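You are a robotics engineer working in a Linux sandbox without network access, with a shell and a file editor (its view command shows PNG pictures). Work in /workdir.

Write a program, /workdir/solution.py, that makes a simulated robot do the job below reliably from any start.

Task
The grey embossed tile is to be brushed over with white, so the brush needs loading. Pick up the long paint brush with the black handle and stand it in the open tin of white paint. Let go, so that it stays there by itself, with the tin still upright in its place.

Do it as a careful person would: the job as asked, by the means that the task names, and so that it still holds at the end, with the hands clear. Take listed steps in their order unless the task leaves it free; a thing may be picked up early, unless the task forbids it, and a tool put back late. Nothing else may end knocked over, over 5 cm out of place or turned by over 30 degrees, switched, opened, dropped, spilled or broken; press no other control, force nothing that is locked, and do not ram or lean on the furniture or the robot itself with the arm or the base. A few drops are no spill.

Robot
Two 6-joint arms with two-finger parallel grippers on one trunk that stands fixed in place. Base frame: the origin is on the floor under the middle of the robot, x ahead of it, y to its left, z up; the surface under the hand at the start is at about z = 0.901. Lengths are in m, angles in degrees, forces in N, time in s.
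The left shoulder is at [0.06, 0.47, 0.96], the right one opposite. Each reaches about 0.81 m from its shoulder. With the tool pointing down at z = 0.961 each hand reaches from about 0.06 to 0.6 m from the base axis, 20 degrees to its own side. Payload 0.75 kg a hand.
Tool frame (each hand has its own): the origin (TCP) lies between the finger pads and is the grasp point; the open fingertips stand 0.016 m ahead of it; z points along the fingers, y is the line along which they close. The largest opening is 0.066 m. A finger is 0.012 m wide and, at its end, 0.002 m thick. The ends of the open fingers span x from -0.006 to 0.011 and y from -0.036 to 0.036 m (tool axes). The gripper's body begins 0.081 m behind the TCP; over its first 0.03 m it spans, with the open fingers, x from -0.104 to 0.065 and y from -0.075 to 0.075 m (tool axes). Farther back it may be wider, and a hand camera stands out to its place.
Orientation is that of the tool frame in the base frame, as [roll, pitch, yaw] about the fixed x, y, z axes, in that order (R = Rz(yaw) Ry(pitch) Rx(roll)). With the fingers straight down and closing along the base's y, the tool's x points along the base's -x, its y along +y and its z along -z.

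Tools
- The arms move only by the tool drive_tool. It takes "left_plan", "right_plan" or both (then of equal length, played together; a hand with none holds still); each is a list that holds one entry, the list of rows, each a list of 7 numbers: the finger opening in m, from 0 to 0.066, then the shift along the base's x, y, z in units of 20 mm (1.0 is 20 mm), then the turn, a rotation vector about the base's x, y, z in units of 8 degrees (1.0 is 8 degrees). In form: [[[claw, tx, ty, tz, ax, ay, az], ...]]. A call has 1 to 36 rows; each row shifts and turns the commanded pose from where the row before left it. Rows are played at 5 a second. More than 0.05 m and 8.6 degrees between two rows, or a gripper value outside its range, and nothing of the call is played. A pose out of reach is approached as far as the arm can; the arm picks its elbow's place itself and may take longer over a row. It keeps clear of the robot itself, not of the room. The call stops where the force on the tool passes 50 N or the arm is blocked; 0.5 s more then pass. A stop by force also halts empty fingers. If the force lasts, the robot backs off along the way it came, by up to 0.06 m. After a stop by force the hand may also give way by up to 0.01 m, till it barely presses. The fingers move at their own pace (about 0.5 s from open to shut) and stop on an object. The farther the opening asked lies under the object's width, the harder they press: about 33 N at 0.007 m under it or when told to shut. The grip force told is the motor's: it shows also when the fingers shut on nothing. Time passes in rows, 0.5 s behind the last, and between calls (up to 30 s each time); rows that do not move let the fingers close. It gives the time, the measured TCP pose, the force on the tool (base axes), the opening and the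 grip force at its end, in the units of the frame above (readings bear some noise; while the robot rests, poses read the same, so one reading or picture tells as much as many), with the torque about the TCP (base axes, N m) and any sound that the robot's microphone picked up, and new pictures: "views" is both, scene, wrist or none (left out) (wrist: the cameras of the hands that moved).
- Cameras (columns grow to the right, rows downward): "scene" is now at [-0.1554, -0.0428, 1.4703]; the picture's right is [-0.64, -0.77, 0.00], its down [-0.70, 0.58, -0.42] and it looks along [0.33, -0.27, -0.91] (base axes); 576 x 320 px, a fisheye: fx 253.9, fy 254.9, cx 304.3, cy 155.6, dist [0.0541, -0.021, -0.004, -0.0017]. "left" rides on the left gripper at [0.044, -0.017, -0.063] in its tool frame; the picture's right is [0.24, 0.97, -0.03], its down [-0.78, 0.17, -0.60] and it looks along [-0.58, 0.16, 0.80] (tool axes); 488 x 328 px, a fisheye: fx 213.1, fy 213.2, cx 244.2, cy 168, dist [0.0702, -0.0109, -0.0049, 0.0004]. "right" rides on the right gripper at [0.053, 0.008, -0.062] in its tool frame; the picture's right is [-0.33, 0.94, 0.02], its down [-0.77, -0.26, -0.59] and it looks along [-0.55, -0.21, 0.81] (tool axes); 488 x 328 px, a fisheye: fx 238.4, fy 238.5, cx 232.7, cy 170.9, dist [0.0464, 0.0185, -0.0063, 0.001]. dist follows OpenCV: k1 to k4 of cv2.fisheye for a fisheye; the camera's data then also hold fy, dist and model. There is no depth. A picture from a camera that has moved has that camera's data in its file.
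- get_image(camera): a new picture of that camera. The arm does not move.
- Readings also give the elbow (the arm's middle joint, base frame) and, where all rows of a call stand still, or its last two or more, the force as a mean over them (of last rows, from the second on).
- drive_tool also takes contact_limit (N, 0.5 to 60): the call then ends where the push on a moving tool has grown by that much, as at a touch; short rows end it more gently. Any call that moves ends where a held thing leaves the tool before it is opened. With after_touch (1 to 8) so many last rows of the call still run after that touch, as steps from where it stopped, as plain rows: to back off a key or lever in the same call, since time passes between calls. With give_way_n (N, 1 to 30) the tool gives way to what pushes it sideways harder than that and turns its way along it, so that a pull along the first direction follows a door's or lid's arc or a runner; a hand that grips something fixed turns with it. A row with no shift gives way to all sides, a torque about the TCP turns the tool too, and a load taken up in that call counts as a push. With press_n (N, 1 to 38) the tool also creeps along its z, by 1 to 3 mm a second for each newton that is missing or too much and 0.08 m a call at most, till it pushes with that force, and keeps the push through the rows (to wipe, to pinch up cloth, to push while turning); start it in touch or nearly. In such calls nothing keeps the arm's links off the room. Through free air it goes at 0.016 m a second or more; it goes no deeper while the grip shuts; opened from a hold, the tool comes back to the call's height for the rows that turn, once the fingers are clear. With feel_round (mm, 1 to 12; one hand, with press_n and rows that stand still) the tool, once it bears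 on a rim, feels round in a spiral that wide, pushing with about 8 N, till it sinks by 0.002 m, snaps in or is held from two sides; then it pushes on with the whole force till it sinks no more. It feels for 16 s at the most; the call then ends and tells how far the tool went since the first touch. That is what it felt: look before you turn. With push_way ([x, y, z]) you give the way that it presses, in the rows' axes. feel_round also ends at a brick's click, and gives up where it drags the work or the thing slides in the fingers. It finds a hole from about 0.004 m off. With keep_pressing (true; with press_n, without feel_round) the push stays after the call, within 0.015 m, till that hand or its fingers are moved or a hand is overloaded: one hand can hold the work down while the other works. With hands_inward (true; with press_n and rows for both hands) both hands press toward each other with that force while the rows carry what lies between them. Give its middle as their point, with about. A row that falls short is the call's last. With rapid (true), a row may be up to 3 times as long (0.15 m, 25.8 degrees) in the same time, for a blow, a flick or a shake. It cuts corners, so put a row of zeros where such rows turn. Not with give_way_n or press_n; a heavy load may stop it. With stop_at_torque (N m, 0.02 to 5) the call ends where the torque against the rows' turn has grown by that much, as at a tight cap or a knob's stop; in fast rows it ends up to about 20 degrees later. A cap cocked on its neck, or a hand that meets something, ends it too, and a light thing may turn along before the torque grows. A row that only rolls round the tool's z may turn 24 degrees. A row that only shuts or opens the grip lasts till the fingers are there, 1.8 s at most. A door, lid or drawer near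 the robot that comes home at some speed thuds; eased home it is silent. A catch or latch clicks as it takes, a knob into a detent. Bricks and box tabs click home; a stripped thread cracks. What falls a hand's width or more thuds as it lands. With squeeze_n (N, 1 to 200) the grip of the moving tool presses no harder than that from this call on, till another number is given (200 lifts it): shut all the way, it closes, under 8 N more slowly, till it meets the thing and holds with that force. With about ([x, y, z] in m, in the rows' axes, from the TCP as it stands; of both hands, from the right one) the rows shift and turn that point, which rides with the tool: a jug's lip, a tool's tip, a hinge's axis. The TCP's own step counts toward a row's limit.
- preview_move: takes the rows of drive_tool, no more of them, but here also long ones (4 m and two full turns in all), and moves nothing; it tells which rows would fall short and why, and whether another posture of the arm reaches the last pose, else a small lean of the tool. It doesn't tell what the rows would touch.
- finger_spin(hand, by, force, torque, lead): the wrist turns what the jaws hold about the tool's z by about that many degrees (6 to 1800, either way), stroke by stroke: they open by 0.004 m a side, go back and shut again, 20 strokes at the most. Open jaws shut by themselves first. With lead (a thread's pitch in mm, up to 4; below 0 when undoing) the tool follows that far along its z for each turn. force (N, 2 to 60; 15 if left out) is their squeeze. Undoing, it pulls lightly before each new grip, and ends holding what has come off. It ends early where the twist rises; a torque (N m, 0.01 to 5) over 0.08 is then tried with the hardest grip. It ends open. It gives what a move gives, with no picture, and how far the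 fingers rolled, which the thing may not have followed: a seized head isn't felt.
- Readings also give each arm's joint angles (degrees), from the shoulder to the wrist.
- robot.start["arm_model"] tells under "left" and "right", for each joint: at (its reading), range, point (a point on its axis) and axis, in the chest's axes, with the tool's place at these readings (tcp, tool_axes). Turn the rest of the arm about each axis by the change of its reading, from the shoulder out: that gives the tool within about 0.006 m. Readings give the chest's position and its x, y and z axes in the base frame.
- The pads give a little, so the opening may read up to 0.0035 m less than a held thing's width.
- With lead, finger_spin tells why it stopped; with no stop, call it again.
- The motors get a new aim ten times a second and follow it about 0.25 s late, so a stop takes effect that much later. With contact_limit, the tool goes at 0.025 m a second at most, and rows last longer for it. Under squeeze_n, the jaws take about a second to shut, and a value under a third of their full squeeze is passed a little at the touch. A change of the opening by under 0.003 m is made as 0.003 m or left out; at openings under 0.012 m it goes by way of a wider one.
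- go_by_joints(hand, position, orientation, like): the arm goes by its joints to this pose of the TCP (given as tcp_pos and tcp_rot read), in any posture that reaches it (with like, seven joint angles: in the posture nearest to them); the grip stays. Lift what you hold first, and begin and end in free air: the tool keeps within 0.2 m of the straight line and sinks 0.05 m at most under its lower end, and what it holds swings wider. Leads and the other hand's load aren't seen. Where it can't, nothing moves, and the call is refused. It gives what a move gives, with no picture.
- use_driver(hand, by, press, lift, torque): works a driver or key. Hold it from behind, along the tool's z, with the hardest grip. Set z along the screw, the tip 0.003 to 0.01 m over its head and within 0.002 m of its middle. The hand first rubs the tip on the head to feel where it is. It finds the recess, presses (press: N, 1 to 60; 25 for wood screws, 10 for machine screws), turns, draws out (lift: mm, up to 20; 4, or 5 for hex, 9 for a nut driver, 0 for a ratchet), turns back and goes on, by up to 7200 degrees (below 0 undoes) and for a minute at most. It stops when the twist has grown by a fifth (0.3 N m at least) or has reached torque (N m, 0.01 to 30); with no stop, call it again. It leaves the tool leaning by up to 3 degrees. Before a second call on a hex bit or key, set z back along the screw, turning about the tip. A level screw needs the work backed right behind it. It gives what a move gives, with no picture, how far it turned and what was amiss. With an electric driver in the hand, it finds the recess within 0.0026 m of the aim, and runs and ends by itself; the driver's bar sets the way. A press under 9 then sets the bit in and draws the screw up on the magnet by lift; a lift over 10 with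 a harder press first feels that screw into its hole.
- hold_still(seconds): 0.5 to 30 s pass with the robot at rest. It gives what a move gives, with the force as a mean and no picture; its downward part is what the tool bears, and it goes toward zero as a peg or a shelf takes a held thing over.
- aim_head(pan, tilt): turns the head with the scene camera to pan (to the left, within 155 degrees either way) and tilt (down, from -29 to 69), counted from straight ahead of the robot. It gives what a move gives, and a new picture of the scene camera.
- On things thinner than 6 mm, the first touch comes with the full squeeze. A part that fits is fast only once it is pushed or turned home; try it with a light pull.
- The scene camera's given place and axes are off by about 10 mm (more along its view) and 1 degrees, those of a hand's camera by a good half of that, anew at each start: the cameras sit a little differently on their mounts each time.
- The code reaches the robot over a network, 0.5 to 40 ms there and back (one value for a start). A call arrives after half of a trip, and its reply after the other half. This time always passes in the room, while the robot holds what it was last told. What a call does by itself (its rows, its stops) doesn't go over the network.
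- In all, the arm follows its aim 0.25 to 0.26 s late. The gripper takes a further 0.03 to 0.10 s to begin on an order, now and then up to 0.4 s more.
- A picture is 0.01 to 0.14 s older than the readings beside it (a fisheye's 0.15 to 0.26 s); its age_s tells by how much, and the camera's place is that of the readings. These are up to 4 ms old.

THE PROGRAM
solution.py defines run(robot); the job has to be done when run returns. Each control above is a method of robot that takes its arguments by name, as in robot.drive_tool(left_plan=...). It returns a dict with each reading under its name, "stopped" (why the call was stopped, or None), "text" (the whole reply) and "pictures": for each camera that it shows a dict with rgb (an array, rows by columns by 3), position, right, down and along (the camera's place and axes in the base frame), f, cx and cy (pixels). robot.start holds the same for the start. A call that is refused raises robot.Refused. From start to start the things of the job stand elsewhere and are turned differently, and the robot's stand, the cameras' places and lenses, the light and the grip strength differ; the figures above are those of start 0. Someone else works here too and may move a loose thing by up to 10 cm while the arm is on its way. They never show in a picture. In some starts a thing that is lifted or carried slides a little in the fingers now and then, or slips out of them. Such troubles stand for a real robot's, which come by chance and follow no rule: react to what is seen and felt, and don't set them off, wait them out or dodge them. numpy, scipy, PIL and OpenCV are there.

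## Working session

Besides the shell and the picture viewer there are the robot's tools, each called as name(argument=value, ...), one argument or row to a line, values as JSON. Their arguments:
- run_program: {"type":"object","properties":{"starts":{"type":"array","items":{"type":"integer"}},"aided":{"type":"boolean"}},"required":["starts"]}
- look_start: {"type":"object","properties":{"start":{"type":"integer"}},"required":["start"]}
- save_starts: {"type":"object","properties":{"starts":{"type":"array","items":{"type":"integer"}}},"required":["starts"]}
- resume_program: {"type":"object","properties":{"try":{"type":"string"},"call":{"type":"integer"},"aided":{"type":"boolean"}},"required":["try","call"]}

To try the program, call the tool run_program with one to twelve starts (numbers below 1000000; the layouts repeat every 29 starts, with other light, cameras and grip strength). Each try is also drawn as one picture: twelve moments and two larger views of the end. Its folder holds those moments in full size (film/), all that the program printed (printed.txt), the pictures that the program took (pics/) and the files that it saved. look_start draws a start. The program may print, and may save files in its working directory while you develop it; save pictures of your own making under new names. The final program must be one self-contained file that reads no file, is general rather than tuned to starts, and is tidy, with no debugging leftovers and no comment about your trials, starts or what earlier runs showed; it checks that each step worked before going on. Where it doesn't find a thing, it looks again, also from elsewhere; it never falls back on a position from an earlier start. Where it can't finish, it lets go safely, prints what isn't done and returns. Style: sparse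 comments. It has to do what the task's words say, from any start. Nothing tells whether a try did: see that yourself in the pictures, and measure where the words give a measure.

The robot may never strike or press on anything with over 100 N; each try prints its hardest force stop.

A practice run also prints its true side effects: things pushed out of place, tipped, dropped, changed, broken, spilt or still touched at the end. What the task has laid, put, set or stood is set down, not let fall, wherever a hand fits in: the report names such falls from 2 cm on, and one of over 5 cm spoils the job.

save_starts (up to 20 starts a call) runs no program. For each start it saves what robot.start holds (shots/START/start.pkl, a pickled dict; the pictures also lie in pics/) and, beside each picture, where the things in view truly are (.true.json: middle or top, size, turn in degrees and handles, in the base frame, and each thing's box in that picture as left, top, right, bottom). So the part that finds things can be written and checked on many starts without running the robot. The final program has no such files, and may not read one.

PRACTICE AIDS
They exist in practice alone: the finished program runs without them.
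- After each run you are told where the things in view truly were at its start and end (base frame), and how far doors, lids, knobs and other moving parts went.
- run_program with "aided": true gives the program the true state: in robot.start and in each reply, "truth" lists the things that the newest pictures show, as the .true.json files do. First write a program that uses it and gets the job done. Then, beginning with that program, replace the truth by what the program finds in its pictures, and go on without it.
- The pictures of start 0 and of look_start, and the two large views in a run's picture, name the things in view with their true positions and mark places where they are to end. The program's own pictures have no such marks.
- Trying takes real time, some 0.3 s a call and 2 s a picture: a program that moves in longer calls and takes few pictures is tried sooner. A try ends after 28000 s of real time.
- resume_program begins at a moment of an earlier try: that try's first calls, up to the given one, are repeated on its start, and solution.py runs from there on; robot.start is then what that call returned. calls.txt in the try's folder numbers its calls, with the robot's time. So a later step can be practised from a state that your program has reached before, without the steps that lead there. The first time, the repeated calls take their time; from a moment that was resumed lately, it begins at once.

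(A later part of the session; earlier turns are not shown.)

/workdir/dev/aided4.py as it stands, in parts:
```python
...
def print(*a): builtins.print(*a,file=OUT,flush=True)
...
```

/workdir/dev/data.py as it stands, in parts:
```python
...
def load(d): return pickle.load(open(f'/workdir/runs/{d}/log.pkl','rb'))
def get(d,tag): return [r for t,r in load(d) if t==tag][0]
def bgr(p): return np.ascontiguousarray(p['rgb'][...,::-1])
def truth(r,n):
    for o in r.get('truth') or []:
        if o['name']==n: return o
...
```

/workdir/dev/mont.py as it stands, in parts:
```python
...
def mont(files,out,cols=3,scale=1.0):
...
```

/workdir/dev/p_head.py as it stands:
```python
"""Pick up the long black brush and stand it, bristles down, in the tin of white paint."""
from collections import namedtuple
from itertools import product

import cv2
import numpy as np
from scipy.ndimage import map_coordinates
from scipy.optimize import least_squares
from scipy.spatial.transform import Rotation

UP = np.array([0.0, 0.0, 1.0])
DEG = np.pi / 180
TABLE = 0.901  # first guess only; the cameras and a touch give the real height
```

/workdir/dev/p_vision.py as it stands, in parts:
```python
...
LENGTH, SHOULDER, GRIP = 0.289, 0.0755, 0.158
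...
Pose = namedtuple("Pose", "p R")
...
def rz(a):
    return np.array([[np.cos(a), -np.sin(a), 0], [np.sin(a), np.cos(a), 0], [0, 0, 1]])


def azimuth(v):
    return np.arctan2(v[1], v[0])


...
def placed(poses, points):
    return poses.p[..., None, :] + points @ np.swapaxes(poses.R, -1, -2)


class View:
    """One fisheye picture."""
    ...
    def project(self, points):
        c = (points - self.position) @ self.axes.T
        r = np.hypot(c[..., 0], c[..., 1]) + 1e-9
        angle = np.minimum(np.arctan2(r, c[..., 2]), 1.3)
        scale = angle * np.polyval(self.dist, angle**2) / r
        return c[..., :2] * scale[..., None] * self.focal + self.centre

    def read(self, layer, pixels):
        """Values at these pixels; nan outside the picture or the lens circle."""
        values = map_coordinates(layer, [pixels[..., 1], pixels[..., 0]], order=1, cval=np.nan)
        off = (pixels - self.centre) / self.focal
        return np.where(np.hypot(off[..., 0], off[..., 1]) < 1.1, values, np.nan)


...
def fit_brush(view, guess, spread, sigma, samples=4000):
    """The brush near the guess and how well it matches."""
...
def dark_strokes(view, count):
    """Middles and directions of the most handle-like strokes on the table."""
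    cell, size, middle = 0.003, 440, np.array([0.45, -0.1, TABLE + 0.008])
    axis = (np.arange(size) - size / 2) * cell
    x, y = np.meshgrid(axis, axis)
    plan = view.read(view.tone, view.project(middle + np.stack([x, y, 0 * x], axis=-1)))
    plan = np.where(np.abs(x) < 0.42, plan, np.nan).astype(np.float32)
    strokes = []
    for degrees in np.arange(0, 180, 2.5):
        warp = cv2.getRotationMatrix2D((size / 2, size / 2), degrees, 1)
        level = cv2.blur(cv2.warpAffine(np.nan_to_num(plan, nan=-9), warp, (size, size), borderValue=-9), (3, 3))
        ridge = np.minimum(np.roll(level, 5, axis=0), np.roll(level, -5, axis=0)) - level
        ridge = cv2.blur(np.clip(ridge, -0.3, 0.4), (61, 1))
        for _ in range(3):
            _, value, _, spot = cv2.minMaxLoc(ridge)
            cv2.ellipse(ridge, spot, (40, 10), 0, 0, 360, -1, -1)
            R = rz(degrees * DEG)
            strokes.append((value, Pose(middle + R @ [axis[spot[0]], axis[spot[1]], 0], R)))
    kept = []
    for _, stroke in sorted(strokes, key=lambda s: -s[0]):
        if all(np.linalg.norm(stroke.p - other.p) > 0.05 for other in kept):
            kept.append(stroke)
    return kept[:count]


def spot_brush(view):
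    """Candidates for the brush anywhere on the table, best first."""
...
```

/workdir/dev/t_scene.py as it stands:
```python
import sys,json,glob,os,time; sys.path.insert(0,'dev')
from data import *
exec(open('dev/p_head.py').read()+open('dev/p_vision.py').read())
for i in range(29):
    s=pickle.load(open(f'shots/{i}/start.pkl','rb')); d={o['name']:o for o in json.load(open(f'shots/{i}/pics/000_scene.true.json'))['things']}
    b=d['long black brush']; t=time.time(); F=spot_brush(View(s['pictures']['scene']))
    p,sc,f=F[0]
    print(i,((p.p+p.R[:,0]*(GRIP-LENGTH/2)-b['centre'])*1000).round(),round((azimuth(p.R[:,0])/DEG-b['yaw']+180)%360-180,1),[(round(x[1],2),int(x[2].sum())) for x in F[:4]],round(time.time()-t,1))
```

```bash
cd /workdir && cat dev/kin.py dev/data.py dev/mont.py && cat dev/aided3.py
```

```text
import numpy as np
from scipy.spatial.transform import Rotation
UP=np.array([0,0,1.])
SH=np.array([0.06,-0.47,0.96]); L1=0.3059; L2=0.30; L3=0.2; CR=np.radians(11.27)
LO=np.radians([-175,-104,2,-175,-105,-175]); HI=np.radians([175,70,178,175,126,175])
def rz(a): c,s=np.cos(a),np.sin(a); return np.array([[c,-s,0],[s,c,0],[0,0,1]])
def ry(a): c,s=np.cos(a),np.sin(a); return np.array([[c,0,s],[0,1,0],[-s,0,c]])
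def fk(q):
    B=rz(q[0]); F=B@ry(q[1]+q[2]); R=F@rz(q[3])@ry(q[4])@rz(q[5])
    return SH+L1*(B@ry(q[1]+CR))[:,2]+L2*F[:,2]+L3*R[:,2],R
def ik(p,R):
    w=p-L3*R[:,2]-SH; D=np.linalg.norm(w)
    c=(D*D-L1*L1-L2*L2)/(2*L1*L2)
    if abs(c)>1: return []
    b=np.arccos(c); q1=np.arctan2(w[1],w[0])
    up=np.arccos(w[2]/D)-np.arctan2(L2*np.sin(b),L1+L2*c)
    W=(rz(q1)@ry(up+b)).T@R
    out=[]
    for s in (1,-1):
        q=np.array([q1,up-CR,b+CR,np.arctan2(s*W[1,2],s*W[0,2]),s*np.arccos(np.clip(W[2,2],-1,1)),np.arctan2(s*W[2,1],-s*W[2,0])])
        if (q>LO).all() and (q<HI).all(): out.append(q)
    return out
def tool(az,pitch):
    # pitch: tool z from straight down toward azimuth az; -x is ahead/up
    return rz(az)@ry(np.pi-pitch)
import pickle,cv2,numpy as np,sys
sys.path.insert(0,'/workdir/dev')
from mont import mont
from scipy.spatial.transform import Rotation
np.set_printoptions(precision=4,suppress=True,linewidth=200)
def load(d): return pickle.load(open(f'/workdir/runs/{d}/log.pkl','rb'))
def get(d,tag): return [r for t,r in load(d) if t==tag][0]
def bgr(p): return np.ascontiguousarray(p['rgb'][...,::-1])
def truth(r,n):
    for o in r.get('truth') or []:
        if o['name']==n: return o
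def rpose(r,s='right'): return np.array(r[s+'_tcp_pos']),Rotation.from_euler('xyz',r[s+'_tcp_rot'],degrees=True).as_matrix()
import sys, cv2, numpy as np
def mont(files,out,cols=3,scale=1.0):
    ims=[cv2.imread(f) if isinstance(f,str) else f for f in files]
    ims=[cv2.resize(i,None,fx=scale,fy=scale,interpolation=cv2.INTER_CUBIC) for i in ims]
    h=max(i.shape[0] for i in ims); w=max(i.shape[1] for i in ims)
    rows=(len(ims)+cols-1)//cols
    M=np.zeros((rows*h,cols*w,3),np.uint8)
    for k,i in enumerate(ims):
        M[k//cols*h:k//cols*h+i.shape[0],k%cols*w:k%cols*w+i.shape[1]]=i
        if isinstance(files[k],str): cv2.putText(M,files[k][-34:],(k%cols*w+3,k//cols*h+12),0,0.4,(0,255,255),1)
    cv2.imwrite(out,M)
if __name__=='__main__':
    mont(sys.argv[4:],sys.argv[1],int(sys.argv[2]),float(sys.argv[3]))
import numpy as np
from scipy.spatial.transform import Rotation
UP=np.array([0,0,1.])
SH=np.array([0.06,-0.47,0.96]); L1=0.3059; L2=0.30; L3=0.2; CR=np.radians(11.27)
LO=np.radians([-175,-104,2,-175,-105,-175]); HI=np.radians([175,70,178,175,126,175])
def rz(a): c,s=np.cos(a),np.sin(a); return np.array([[c,-s,0],[s,c,0],[0,0,1]])
def ry(a): c,s=np.cos(a),np.sin(a); return np.array([[c,0,s],[0,1,0],[-s,0,c]])
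def fk(q):
    B=rz(q[0]); F=B@ry(q[1]+q[2]); R=F@rz(q[3])@ry(q[4])@rz(q[5])
    return SH+L1*(B@ry(q[1]+CR))[:,2]+L2*F[:,2]+L3*R[:,2],R
def ik(p,R):
    w=p-L3*R[:,2]-SH; D=np.linalg.norm(w)
    c=(D*D-L1*L1-L2*L2)/(2*L1*L2)
    if abs(c)>1: return []
    b=np.arccos(c); q1=np.arctan2(w[1],w[0])
    up=np.arccos(w[2]/D)-np.arctan2(L2*np.sin(b),L1+L2*c)
    W=(rz(q1)@ry(up+b)).T@R
    out=[]
    for s in (1,-1):
        q=np.array([q1,up-CR,b+CR,np.arctan2(s*W[1,2],s*W[0,2]),s*np.arccos(np.clip(W[2,2],-1,1)),np.arctan2(s*W[2,1],-s*W[2,0])])
        if (q>LO).all() and (q<HI).all(): out.append(q)
    return out
def tool(az,pitch):
    # pitch: tool z from straight down toward azimuth az; -x is ahead/up
    return rz(az)@ry(np.pi-pitch)
import pickle, os
np.set_printoptions(precision=4,suppress=True,linewidth=200)
LOG=[]
OUT=open('out.txt','w')
import builtins
def print(*a): builtins.print(*a,file=OUT,flush=True)
def pose(r,s='right'): return np.array(r[s+'_tcp_pos']),Rotation.from_euler('xyz',r[s+'_tcp_rot'],degrees=True).as_matrix()
def truth(r,n):
    for o in r.get('truth') or []:
        if o['name']==n: return o
def clamp(p,R,lim=0.592):
    w=p-L3*R[:,2]-SH; h=np.hypot(*w[:2]); m=np.sqrt(lim**2-w[2]**2)
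    return (p-np.r_[w[:2],0]*(1-m/h) if h>m else p),R
class A:
    def __init__(s,robot):
        s.robot=robot; s.r=robot.start; s.claw=0.066
    def play(s,poses,tag,views='none',**kw):
        rows=[]; p0,R0=pose(s.r)
        for p,R in poses:
            rows.append([s.claw,*((p-p0)/0.02),*(Rotation.from_matrix(R@R0.T).as_rotvec(degrees=True)/8)]); p0,R0=p,R
        s.r=r=s.robot.drive_tool(right_plan=[[[float(x) for x in w] for w in rows]],views=views,**kw)
        p,R=pose(r)
        print(tag,len(rows),'t',r['time'],'z',p[2],'err',((p-p0)*1000).round(1),Rotation.from_matrix(R@R0.T).as_rotvec(degrees=True).round(1),'F',r['right_ft_force'],'w',r['right_gripper_width'],r['right_finger_force'],r['right_joint angles'],(r['stopped'] or '')[:30])
        b=truth(r,'long black brush')
        if b and views!='none': print('    brush',b['centre'],b['yaw'],b['tilt'],b['foot_top_z'],'in tool',R.T@(b['centre']-p), 'tin',(truth(r,'white paint tin') or {}).get('centre'))
        LOG.append((tag,r)); return r
    def line(s,p,R,tag,step=0.02,**kw):
        p0,R0=pose(s.r)
        rv=Rotation.from_matrix(R@R0.T).as_rotvec()
        n=int(np.ceil(max(np.linalg.norm(p-p0)/step,np.linalg.norm(rv)/np.radians(7),1)))
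        return s.play([(p0+(p-p0)*k/n,Rotation.from_rotvec(rv*k/n).as_matrix()@R0) for k in range(1,n+1)]+[(p,R)],tag,**kw)
    def fine(s,p,R,tag,step=0.01,views='wrist'):
        s.line(p,R,tag+'.',step)
        for k in range(3):
            if np.linalg.norm(pose(s.r)[0]-p)<0.003: break
            s.line(p,R,tag+'.',step)
        s.line(p,R,tag,step,views=views)
    def joint(s,p,R,tag,**kw):
        q0=ik(*clamp(*pose(s.r),0.605))[0]; q1=ik(p,R)[0]
        n=int(np.clip(np.abs(q1-q0).sum()/np.radians(7),4,35))
        P=[fk(q0+(q1-q0)*k/n) for k in range(1,n+1)]
        return s.play(P+[P[-1]],tag,**kw)
def run(robot):
    try: main(robot)
    finally: pickle.dump(LOG,open('log.pkl','wb'))
def main(robot):
    a=A(robot)
    dl=np.array([0.3,0.47,1.2])-robot.start['left_tcp_pos']; dr=np.array([0.28,-0.47,1.2])-robot.start['right_tcp_pos']
    robot.drive_tool(left_plan=[[[0.066,*map(float,dl/0.02/12),0,0,0]]*12],right_plan=[[[0.066,*map(float,dr/0.02/12),0,0,0]]*12])
    a.r=r=robot.aim_head(pan=-10,tilt=45); LOG.append(('head',r))
    b=truth(r,'long black brush'); n=truth(r,'white paint tin')
    al=np.radians(23)
    def grasp():
        b=truth(a.r,'long black brush')
        y=np.radians(b['yaw']); d=np.array([np.cos(y),np.sin(y),0])
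        g=np.array(b['centre'])-0.01*d; g[2]=n['foot_top_z'][0]+0.02
        return g,y
    g,y=grasp()
    a.joint(*clamp(g+0.24*UP-0.1*np.array([np.cos(y),np.sin(y),0]),tool(y,0)),'high',views='wrist')
    g,y=grasp()
    a.line(*clamp(g+0.11*UP,tool(y,0)),'above',views='wrist')
    g,y=grasp(); R=tool(y,al)
    a.fine(*clamp(g+0.045*UP,R),'near')
    g,y=grasp(); R=tool(y,al)
    for k in range(3):
        a.claw=0.04; a.fine(*clamp(g+0.022*UP,R,0.6),'near2',views='none')
        a.play([pose(a.r)]*18,'touch',press_n=2,push_way=[0,0,-1],views='wrist'); print(a.r['text'].split('head pan')[1])
        g2,y=grasp()
        if np.linalg.norm(g2-g)<0.01: break
        a.line(pose(a.r)[0]+0.06*UP,R,'again'); g=g2; R=tool(y,al)
    a.claw=0; a.play([pose(a.r)]*4,'shut',views='wrist')
    a.line(*clamp(pose(a.r)[0]+0.06*UP,R),'lift',step=0.01,views='wrist')
    a.line(*clamp(np.r_[g[:2],1.15],R,0.57),'lift2',views='none')
    t=np.array(n['centre']); t[2]=n['foot_top_z'][1]
    v=t-SH; az=np.arctan2(v[1],v[0])+np.radians(22)*np.sign(a.r['right_joint angles'][6])
    h=np.array([np.cos(az),np.sin(az),0])
    def at(tip,lean):
        l=np.radians(lean); d2=h*np.sin(l)-UP*np.cos(l); R=tool(az,l+np.pi/2-al)@rz(np.pi)
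        return tip-R@inhand,R
    inhand=np.array([-0.155*np.cos(al),0,0.155*np.sin(al)+0.011])
    def measure():
        b=truth(a.r,'long black brush'); p,R=pose(a.r); y=np.radians(b['yaw'])
        l=np.radians(b['tilt']-90)
        d=np.array([np.cos(y)*np.sin(l),np.sin(y)*np.sin(l),-np.cos(l)])
        return R.T@(b['centre']+0.1445*d-p)
    a.joint(*clamp(*at(t+0.09*UP-0.1*h,22)),'carry',views='wrist')
    a.line(*clamp(*at(t+0.07*UP-0.03*h+0.03*np.cross(h,UP),23)),'hover',views='both')
    n=truth(a.r,'white paint tin'); t[:2]=n['centre'][:2]
    for k,(up,fw,lean) in enumerate([(0.045,-0.005,23),(0.015,-0.005,23),(-0.015,0.003,23),(-0.05,0.012,23),(-0.085,0.022,23)]):
        if a.r['right_gripper_width']<0.004: print('LOST'); return
        inhand=measure()
        a.fine(*clamp(*at(t+up*UP+fw*h,lean),0.6),'in%d'%k,step=0.006)
    a.claw=0.025; a.play([pose(a.r)]*4,'open')
    a.claw=0.066; a.play([pose(a.r)]*4,'open2')
    p,R=pose(a.r)
    a.line(p-0.08*h+0.03*UP,R,'back',step=0.01)
    a.line(p-0.16*h+0.08*UP,R,'back2',views='none',step=0.01)
    a.line(p-0.2*h+0.12*UP+0.1*np.cross(h,UP)*-np.sign(a.r['right_joint angles'][6]),R,'back3',views='both',step=0.02)
```

```bash
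cd /workdir && cat > /tmp/a.py <<'E'
import sys,glob; sys.path.insert(0,'dev')
from data import *
ims=[]
for d in ['004_start0','004_start2','005_start1','005_start16','005_start8','005_start27']:
    r=get(d,'head'); ims.append(bgr(r['pictures']['scene']))
mont(ims,'/tmp/m.png',2,1.5)
E
python3 /tmp/a.py; nproc
```

```text
2
```

View /tmp/m.png

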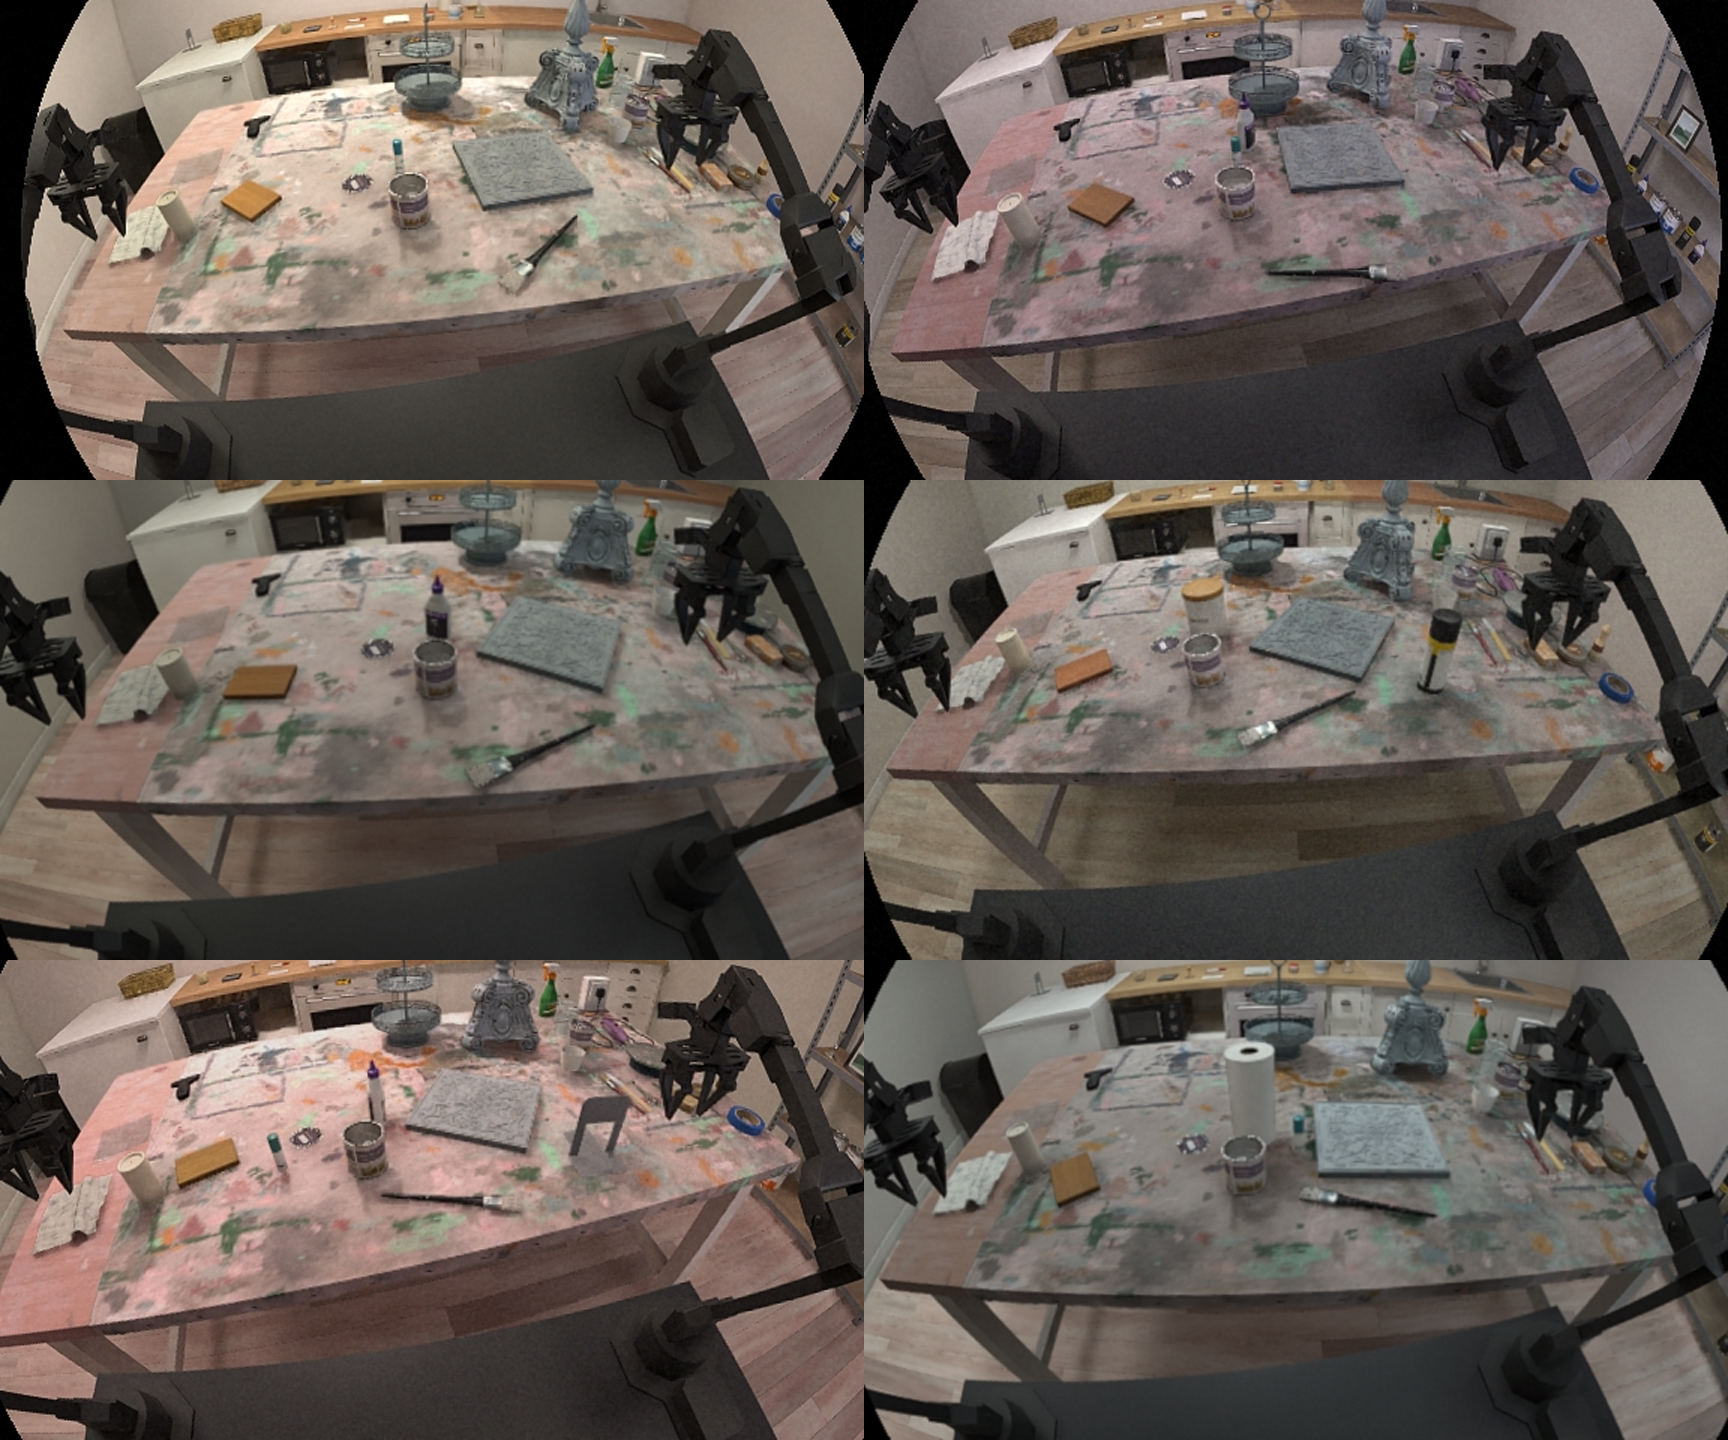

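```bash
cd /workdir && python3 - <<'E'
import re
s=open('dev/p_vision.py').read()
old=s[s.index("        level = cv2.blur("):s.index("        ridge = cv2.blur(np.clip")]
new='''        level = cv2.blur(cv2.warpAffine(np.nan_to_num(plan, nan=-999), warp, (size, size), borderValue=-999), (3, 3))
        ridge = np.minimum(np.roll(level, 5, axis=0), np.roll(level, -5, axis=0)) - level
        ridge[cv2.erode(level, np.ones((3, 3))) < 0] = -1
'''
open('dev/p_vision.py','w').write(s.replace(old,new))
E
python3 dev/t_scene.py
```

```text
0 [-9.  9.  0.] -0.1 [(0.85, 150), (0.83, 150), (0.83, 143), (0.59, 113)] 1.2
1 [204. -89.  -7.] -51.5 [(0.92, 143), (0.91, 151), (0.91, 134), (0.61, 105)] 1.2
2 [ 2. 12.  8.] 0.5 [(0.94, 150), (0.77, 114), (0.54, 121), (0.49, 93)] 1.2
3 [ 1. 13.  0.] 0.1 [(0.86, 138), (0.67, 120), (0.55, 84), (0.49, 83)] 1.1
4 [-85. 606.  10.] -175.7 [(0.68, 93), (0.68, 111), (0.64, 98), (0.61, 96)] 1.1
5 [288.  14.   9.] -53.9 [(0.8, 135), (0.78, 138), (0.7, 140), (0.6, 122)] 1.0
6 [-0. 26.  7.] 0.3 [(0.78, 140), (0.77, 146), (0.59, 141), (0.51, 115)] 1.2
7 [221. 174.   9.] 108.0 [(0.89, 140), (0.77, 136), (0.73, 143), (0.67, 121)] 1.2
8 [-17.  14.   6.] 1.9 [(0.95, 149), (0.95, 149), (0.87, 137), (0.74, 137)] 1.1
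9 [ 10. -12.  -6.] -1.0 [(0.94, 145), (0.91, 142), (0.81, 136), (0.74, 136)] 1.2
10 [ 157. -194.   11.] 102.6 [(0.74, 143), (0.73, 132), (0.61, 145), (0.5, 76)] 1.1
11 [168. 165.   3.] -13.7 [(0.77, 146), (0.76, 149), (0.71, 138), (0.52, 89)] 1.2
12 [265.  84.   8.] -46.7 [(0.88, 134), (0.82, 145), (0.68, 112), (0.51, 122)] 1.1
13 [209. -38.   1.] -26.5 [(0.91, 146), (0.91, 146), (0.84, 146), (0.76, 136)] 1.2
14 [148. -67.   2.] 110.6 [(0.86, 136), (0.79, 139), (0.76, 127), (0.63, 110)] 1.1
15 [138.  90.   0.] -5.9 [(0.82, 127), (0.7, 129), (0.64, 108), (0.53, 102)] 1.2
16 [212.  38.  10.] -57.1 [(0.95, 147), (0.94, 150), (0.82, 141), (0.8, 144)] 1.1
17 [ 179. -253.    4.] 154.5 [(0.73, 124), (0.64, 111), (0.64, 102), (0.55, 90)] 1.1
18 [ 172. -205.   10.] 98.9 [(0.8, 147), (0.76, 137), (0.62, 129), (0.44, 120)] 1.1
19 [250. -12.   5.] 114.2 [(0.95, 145), (0.93, 144), (0.78, 138), (0.77, 143)] 1.2
20 [182. -45.  -3.] -71.4 [(0.95, 138), (0.95, 129), (0.87, 149), (0.85, 133)] 1.1
21 [ 5.  2. -6.] 1.6 [(0.92, 149), (0.8, 120), (0.79, 136), (0.75, 134)] 1.2
22 [10. -2. -3.] 0.8 [(0.99, 145), (0.87, 123), (0.82, 145), (0.73, 138)] 1.2
23 [154. -75.   0.] -141.5 [(0.93, 150), (0.86, 148), (0.85, 129), (0.51, 90)] 1.2
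24 [220. 113.  -5.] -57.5 [(0.95, 141), (0.82, 144), (0.82, 147), (0.52, 109)] 1.1
25 [  80. -207.   -5.] 133.6 [(0.81, 141), (0.79, 135), (0.66, 109), (0.56, 112)] 1.0
26 [-5.  8. -1.] 0.1 [(0.91, 129), (0.85, 141), (0.8, 120), (0.79, 130)] 1.2
27 [-22.   6.   5.] -0.3 [(0.92, 138), (0.68, 102), (0.67, 125), (0.54, 112)] 1.1
28 [139.  96.   2.] -85.9 [(0.78, 143), (0.75, 141), (0.74, 146), (0.62, 104)] 1.1
```

```bash
cd /workdir && cat > dev/t_scene2.py <<'E'
import sys,json,glob,os,time; sys.path.insert(0,'dev')
from data import *
exec(open('dev/p_head.py').read()+open('dev/p_vision.py').read())
ims=[]
def draw(pic,F):
    v=View(pic); im=cv2.resize(bgr(pic),None,fx=1.5,fy=1.5)
    for k,(p,sc,f) in enumerate(F[:4]):
        u=v.project(placed(p,np.array([[GRIP,0,0],[GRIP-LENGTH,0,0]])))*1.5
        cv2.arrowedLine(im,tuple(map(int,u[1])),tuple(map(int,u[0])),(0,255,0) if k==0 else (0,0,255),1)
    return im
for i in (1,19):
    s=pickle.load(open(f'shots/{i}/start.pkl','rb')); pic=s['pictures']['scene']; ims.append(draw(pic,spot_brush(View(pic))))
for d in sorted(glob.glob('runs/00[45]_*')):
    d=d[5:]; r=get(d,'head'); b=truth(r,'long black brush'); pic=r['pictures']['scene']; t=time.time(); F=spot_brush(View(pic))
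    p,sc,f=F[0]
    print(d,((p.p+p.R[:,0]*(GRIP-LENGTH/2)-b['centre'])*1000).round(),round((azimuth(p.R[:,0])/DEG-b['yaw']+180)%360-180,1),[(round(x[1],2),int(x[2].sum()),int(1000*np.linalg.norm(x[0].p-p.p)),int(x[0].R[:,0]@p.R[:,0]>0)) for x in F[:4]],round(time.time()-t,1))
    if len(ims)<4: ims.append(draw(pic,F))
mont(ims,'/tmp/m.png',2,1)
E
python3 dev/t_scene2.py
```

```text
004_start0 [-2.  5.  0.] 0.3 [(0.82, 150, 0, 1), (0.76, 135, 148, 1), (0.7, 130, 146, 0), (0.59, 111, 32, 0)] 1.0
004_start2 [6. 8. 8.] 0.3 [(0.93, 149, 0, 1), (0.92, 142, 269, 0), (0.7, 103, 279, 1), (0.67, 113, 37, 0)] 1.1
004_start5 [283.  15.   9.] -53.9 [(0.82, 137, 0, 1), (0.78, 138, 59, 0), (0.63, 114, 275, 0), (0.59, 114, 275, 1)] 1.2
005_start1 [ 172. -148.   -7.] 129.0 [(0.95, 146, 0, 1), (0.9, 150, 215, 0), (0.81, 142, 78, 0), (0.64, 107, 187, 1)] 1.1
005_start10 [ 151. -199.   11.] 102.0 [(0.78, 143, 0, 1), (0.71, 134, 61, 0), (0.68, 146, 228, 0), (0.52, 111, 196, 1)] 1.1
005_start12 [15. 15.  8.] 0.3 [(0.8, 143, 0, 1), (0.67, 124, 660, 0), (0.56, 117, 689, 1), (0.52, 84, 745, 0)] 1.1
005_start16 [215.  41.  10.] -56.6 [(0.96, 148, 0, 1), (0.96, 148, 0, 1), (0.92, 149, 146, 0), (0.92, 149, 146, 0)] 1.1
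005_start17 [190. -90.   4.] -26.3 [(0.84, 138, 0, 1), (0.81, 139, 41, 0), (0.78, 143, 203, 1), (0.62, 99, 177, 0)] 1.1
005_start27 [72. 21.  5.] 9.6 [(0.65, 111, 0, 1), (0.57, 113, 18, 0), (0.55, 82, 687, 1), (0.5, 88, 720, 0)] 1.2
005_start3 [ 2. 11.  0.] -0.3 [(0.89, 144, 0, 1), (0.68, 118, 41, 0), (0.45, 86, 803, 1), (0.35, 75, 814, 0)] 1.1
005_start4 [-22. -53.  10.] 175.0 [(0.68, 87, 0, 1), (0.67, 95, 8, 0), (0.61, 91, 660, 1), (0.59, 86, 641, 0)] 1.2
005_start6 [173.  91.   7.] -91.7 [(0.77, 145, 0, 1), (0.74, 139, 203, 0), (0.58, 139, 56, 0), (0.5, 117, 221, 0)] 1.0
005_start7 [230. 176.   9.] 108.5 [(0.91, 146, 0, 1), (0.85, 145, 148, 0), (0.83, 141, 94, 1), (0.78, 141, 56, 0)] 1.0
005_start8 [-17.  19.   6.] 1.4 [(0.98, 149, 0, 1), (0.96, 143, 211, 1), (0.85, 143, 207, 0), (0.79, 119, 41, 0)] 1.1
005_start9 [ 2. -9. -6.] -0.8 [(0.93, 150, 0, 1), (0.92, 145, 304, 1), (0.9, 147, 198, 0), (0.9, 146, 197, 0)] 1.0
```

View /tmp/m.png

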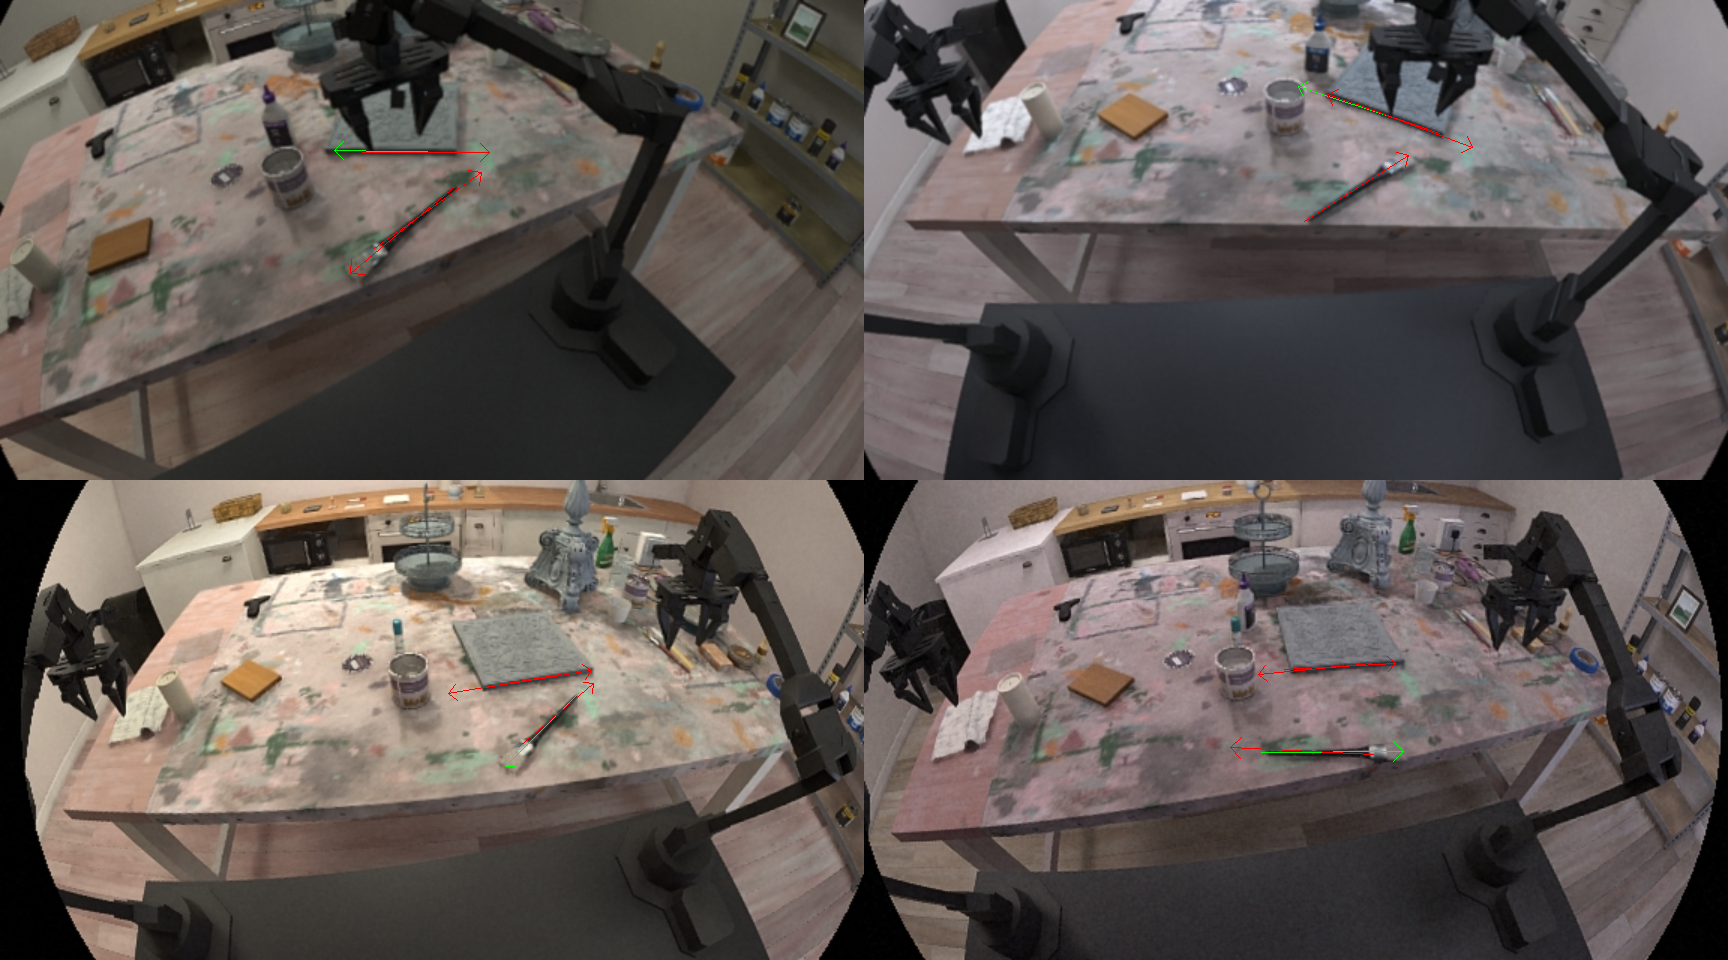

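```bash
cd /workdir && cat > dev/sets.py <<'E'
import sys,json,glob,os,time; sys.path.insert(0,'/workdir/dev')
from data import *
def scenes(parked=True,starts=True):
    out=[]
    if starts:
        for d in sorted(glob.glob('/workdir/shots/*'),key=lambda s:int(s.split('/')[-1])):
            s=pickle.load(open(f'{d}/start.pkl','rb')); t={o['name']:o for o in json.load(open(f'{d}/pics/000_scene.true.json'))['things']}
            out.append(('s'+d.split('/')[-1],s['pictures']['scene'],t))
    if parked:
        for d in sorted(glob.glob('/workdir/runs/00[459]_*')+glob.glob('/workdir/runs/01[01]_*')):
            d=d.split('/')[-1]; r=get(d,'head'); out.append((d.replace('start',''),r['pictures']['scene'],{o['name']:o for o in r['truth']}))
    return out
E
cat > /tmp/a.py <<'E'
import sys; sys.path.insert(0,'dev')
from sets import *
exec(open('dev/p_head.py').read()+open('dev/p_vision.py').read())
ims=[]
for n,pic,t in scenes():
    b=t['long black brush']; v=View(pic); R=rz(b['yaw']*DEG)
    g=Pose(np.array(b['centre'])-R[:,0]*(GRIP-LENGTH/2),R)
    p,sc,f=fit_brush(v,g,[0.03,0.03,0,0,0,3*DEG],[0.05, 0.05, 0.001, 0.001, 0.001, 0.1],2000)
    x,y=np.meshgrid(np.arange(-.17,.19,.001),np.arange(-.05,.05,.001))
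    u=v.project(placed(p,np.stack([x,y,0*x],-1).reshape(-1,3))).reshape(*x.shape,2).astype(np.float32)
    im=cv2.remap(bgr(pic),u[...,0],u[...,1],cv2.INTER_CUBIC); cv2.putText(im,f'{n} {sc:.2f}',(2,12),0,0.45,(0,255,255),1); ims.append(im)
mont(ims,'/tmp/m.png',4,1.1)
E
python3 /tmp/a.py
```

```text
(no output)
```

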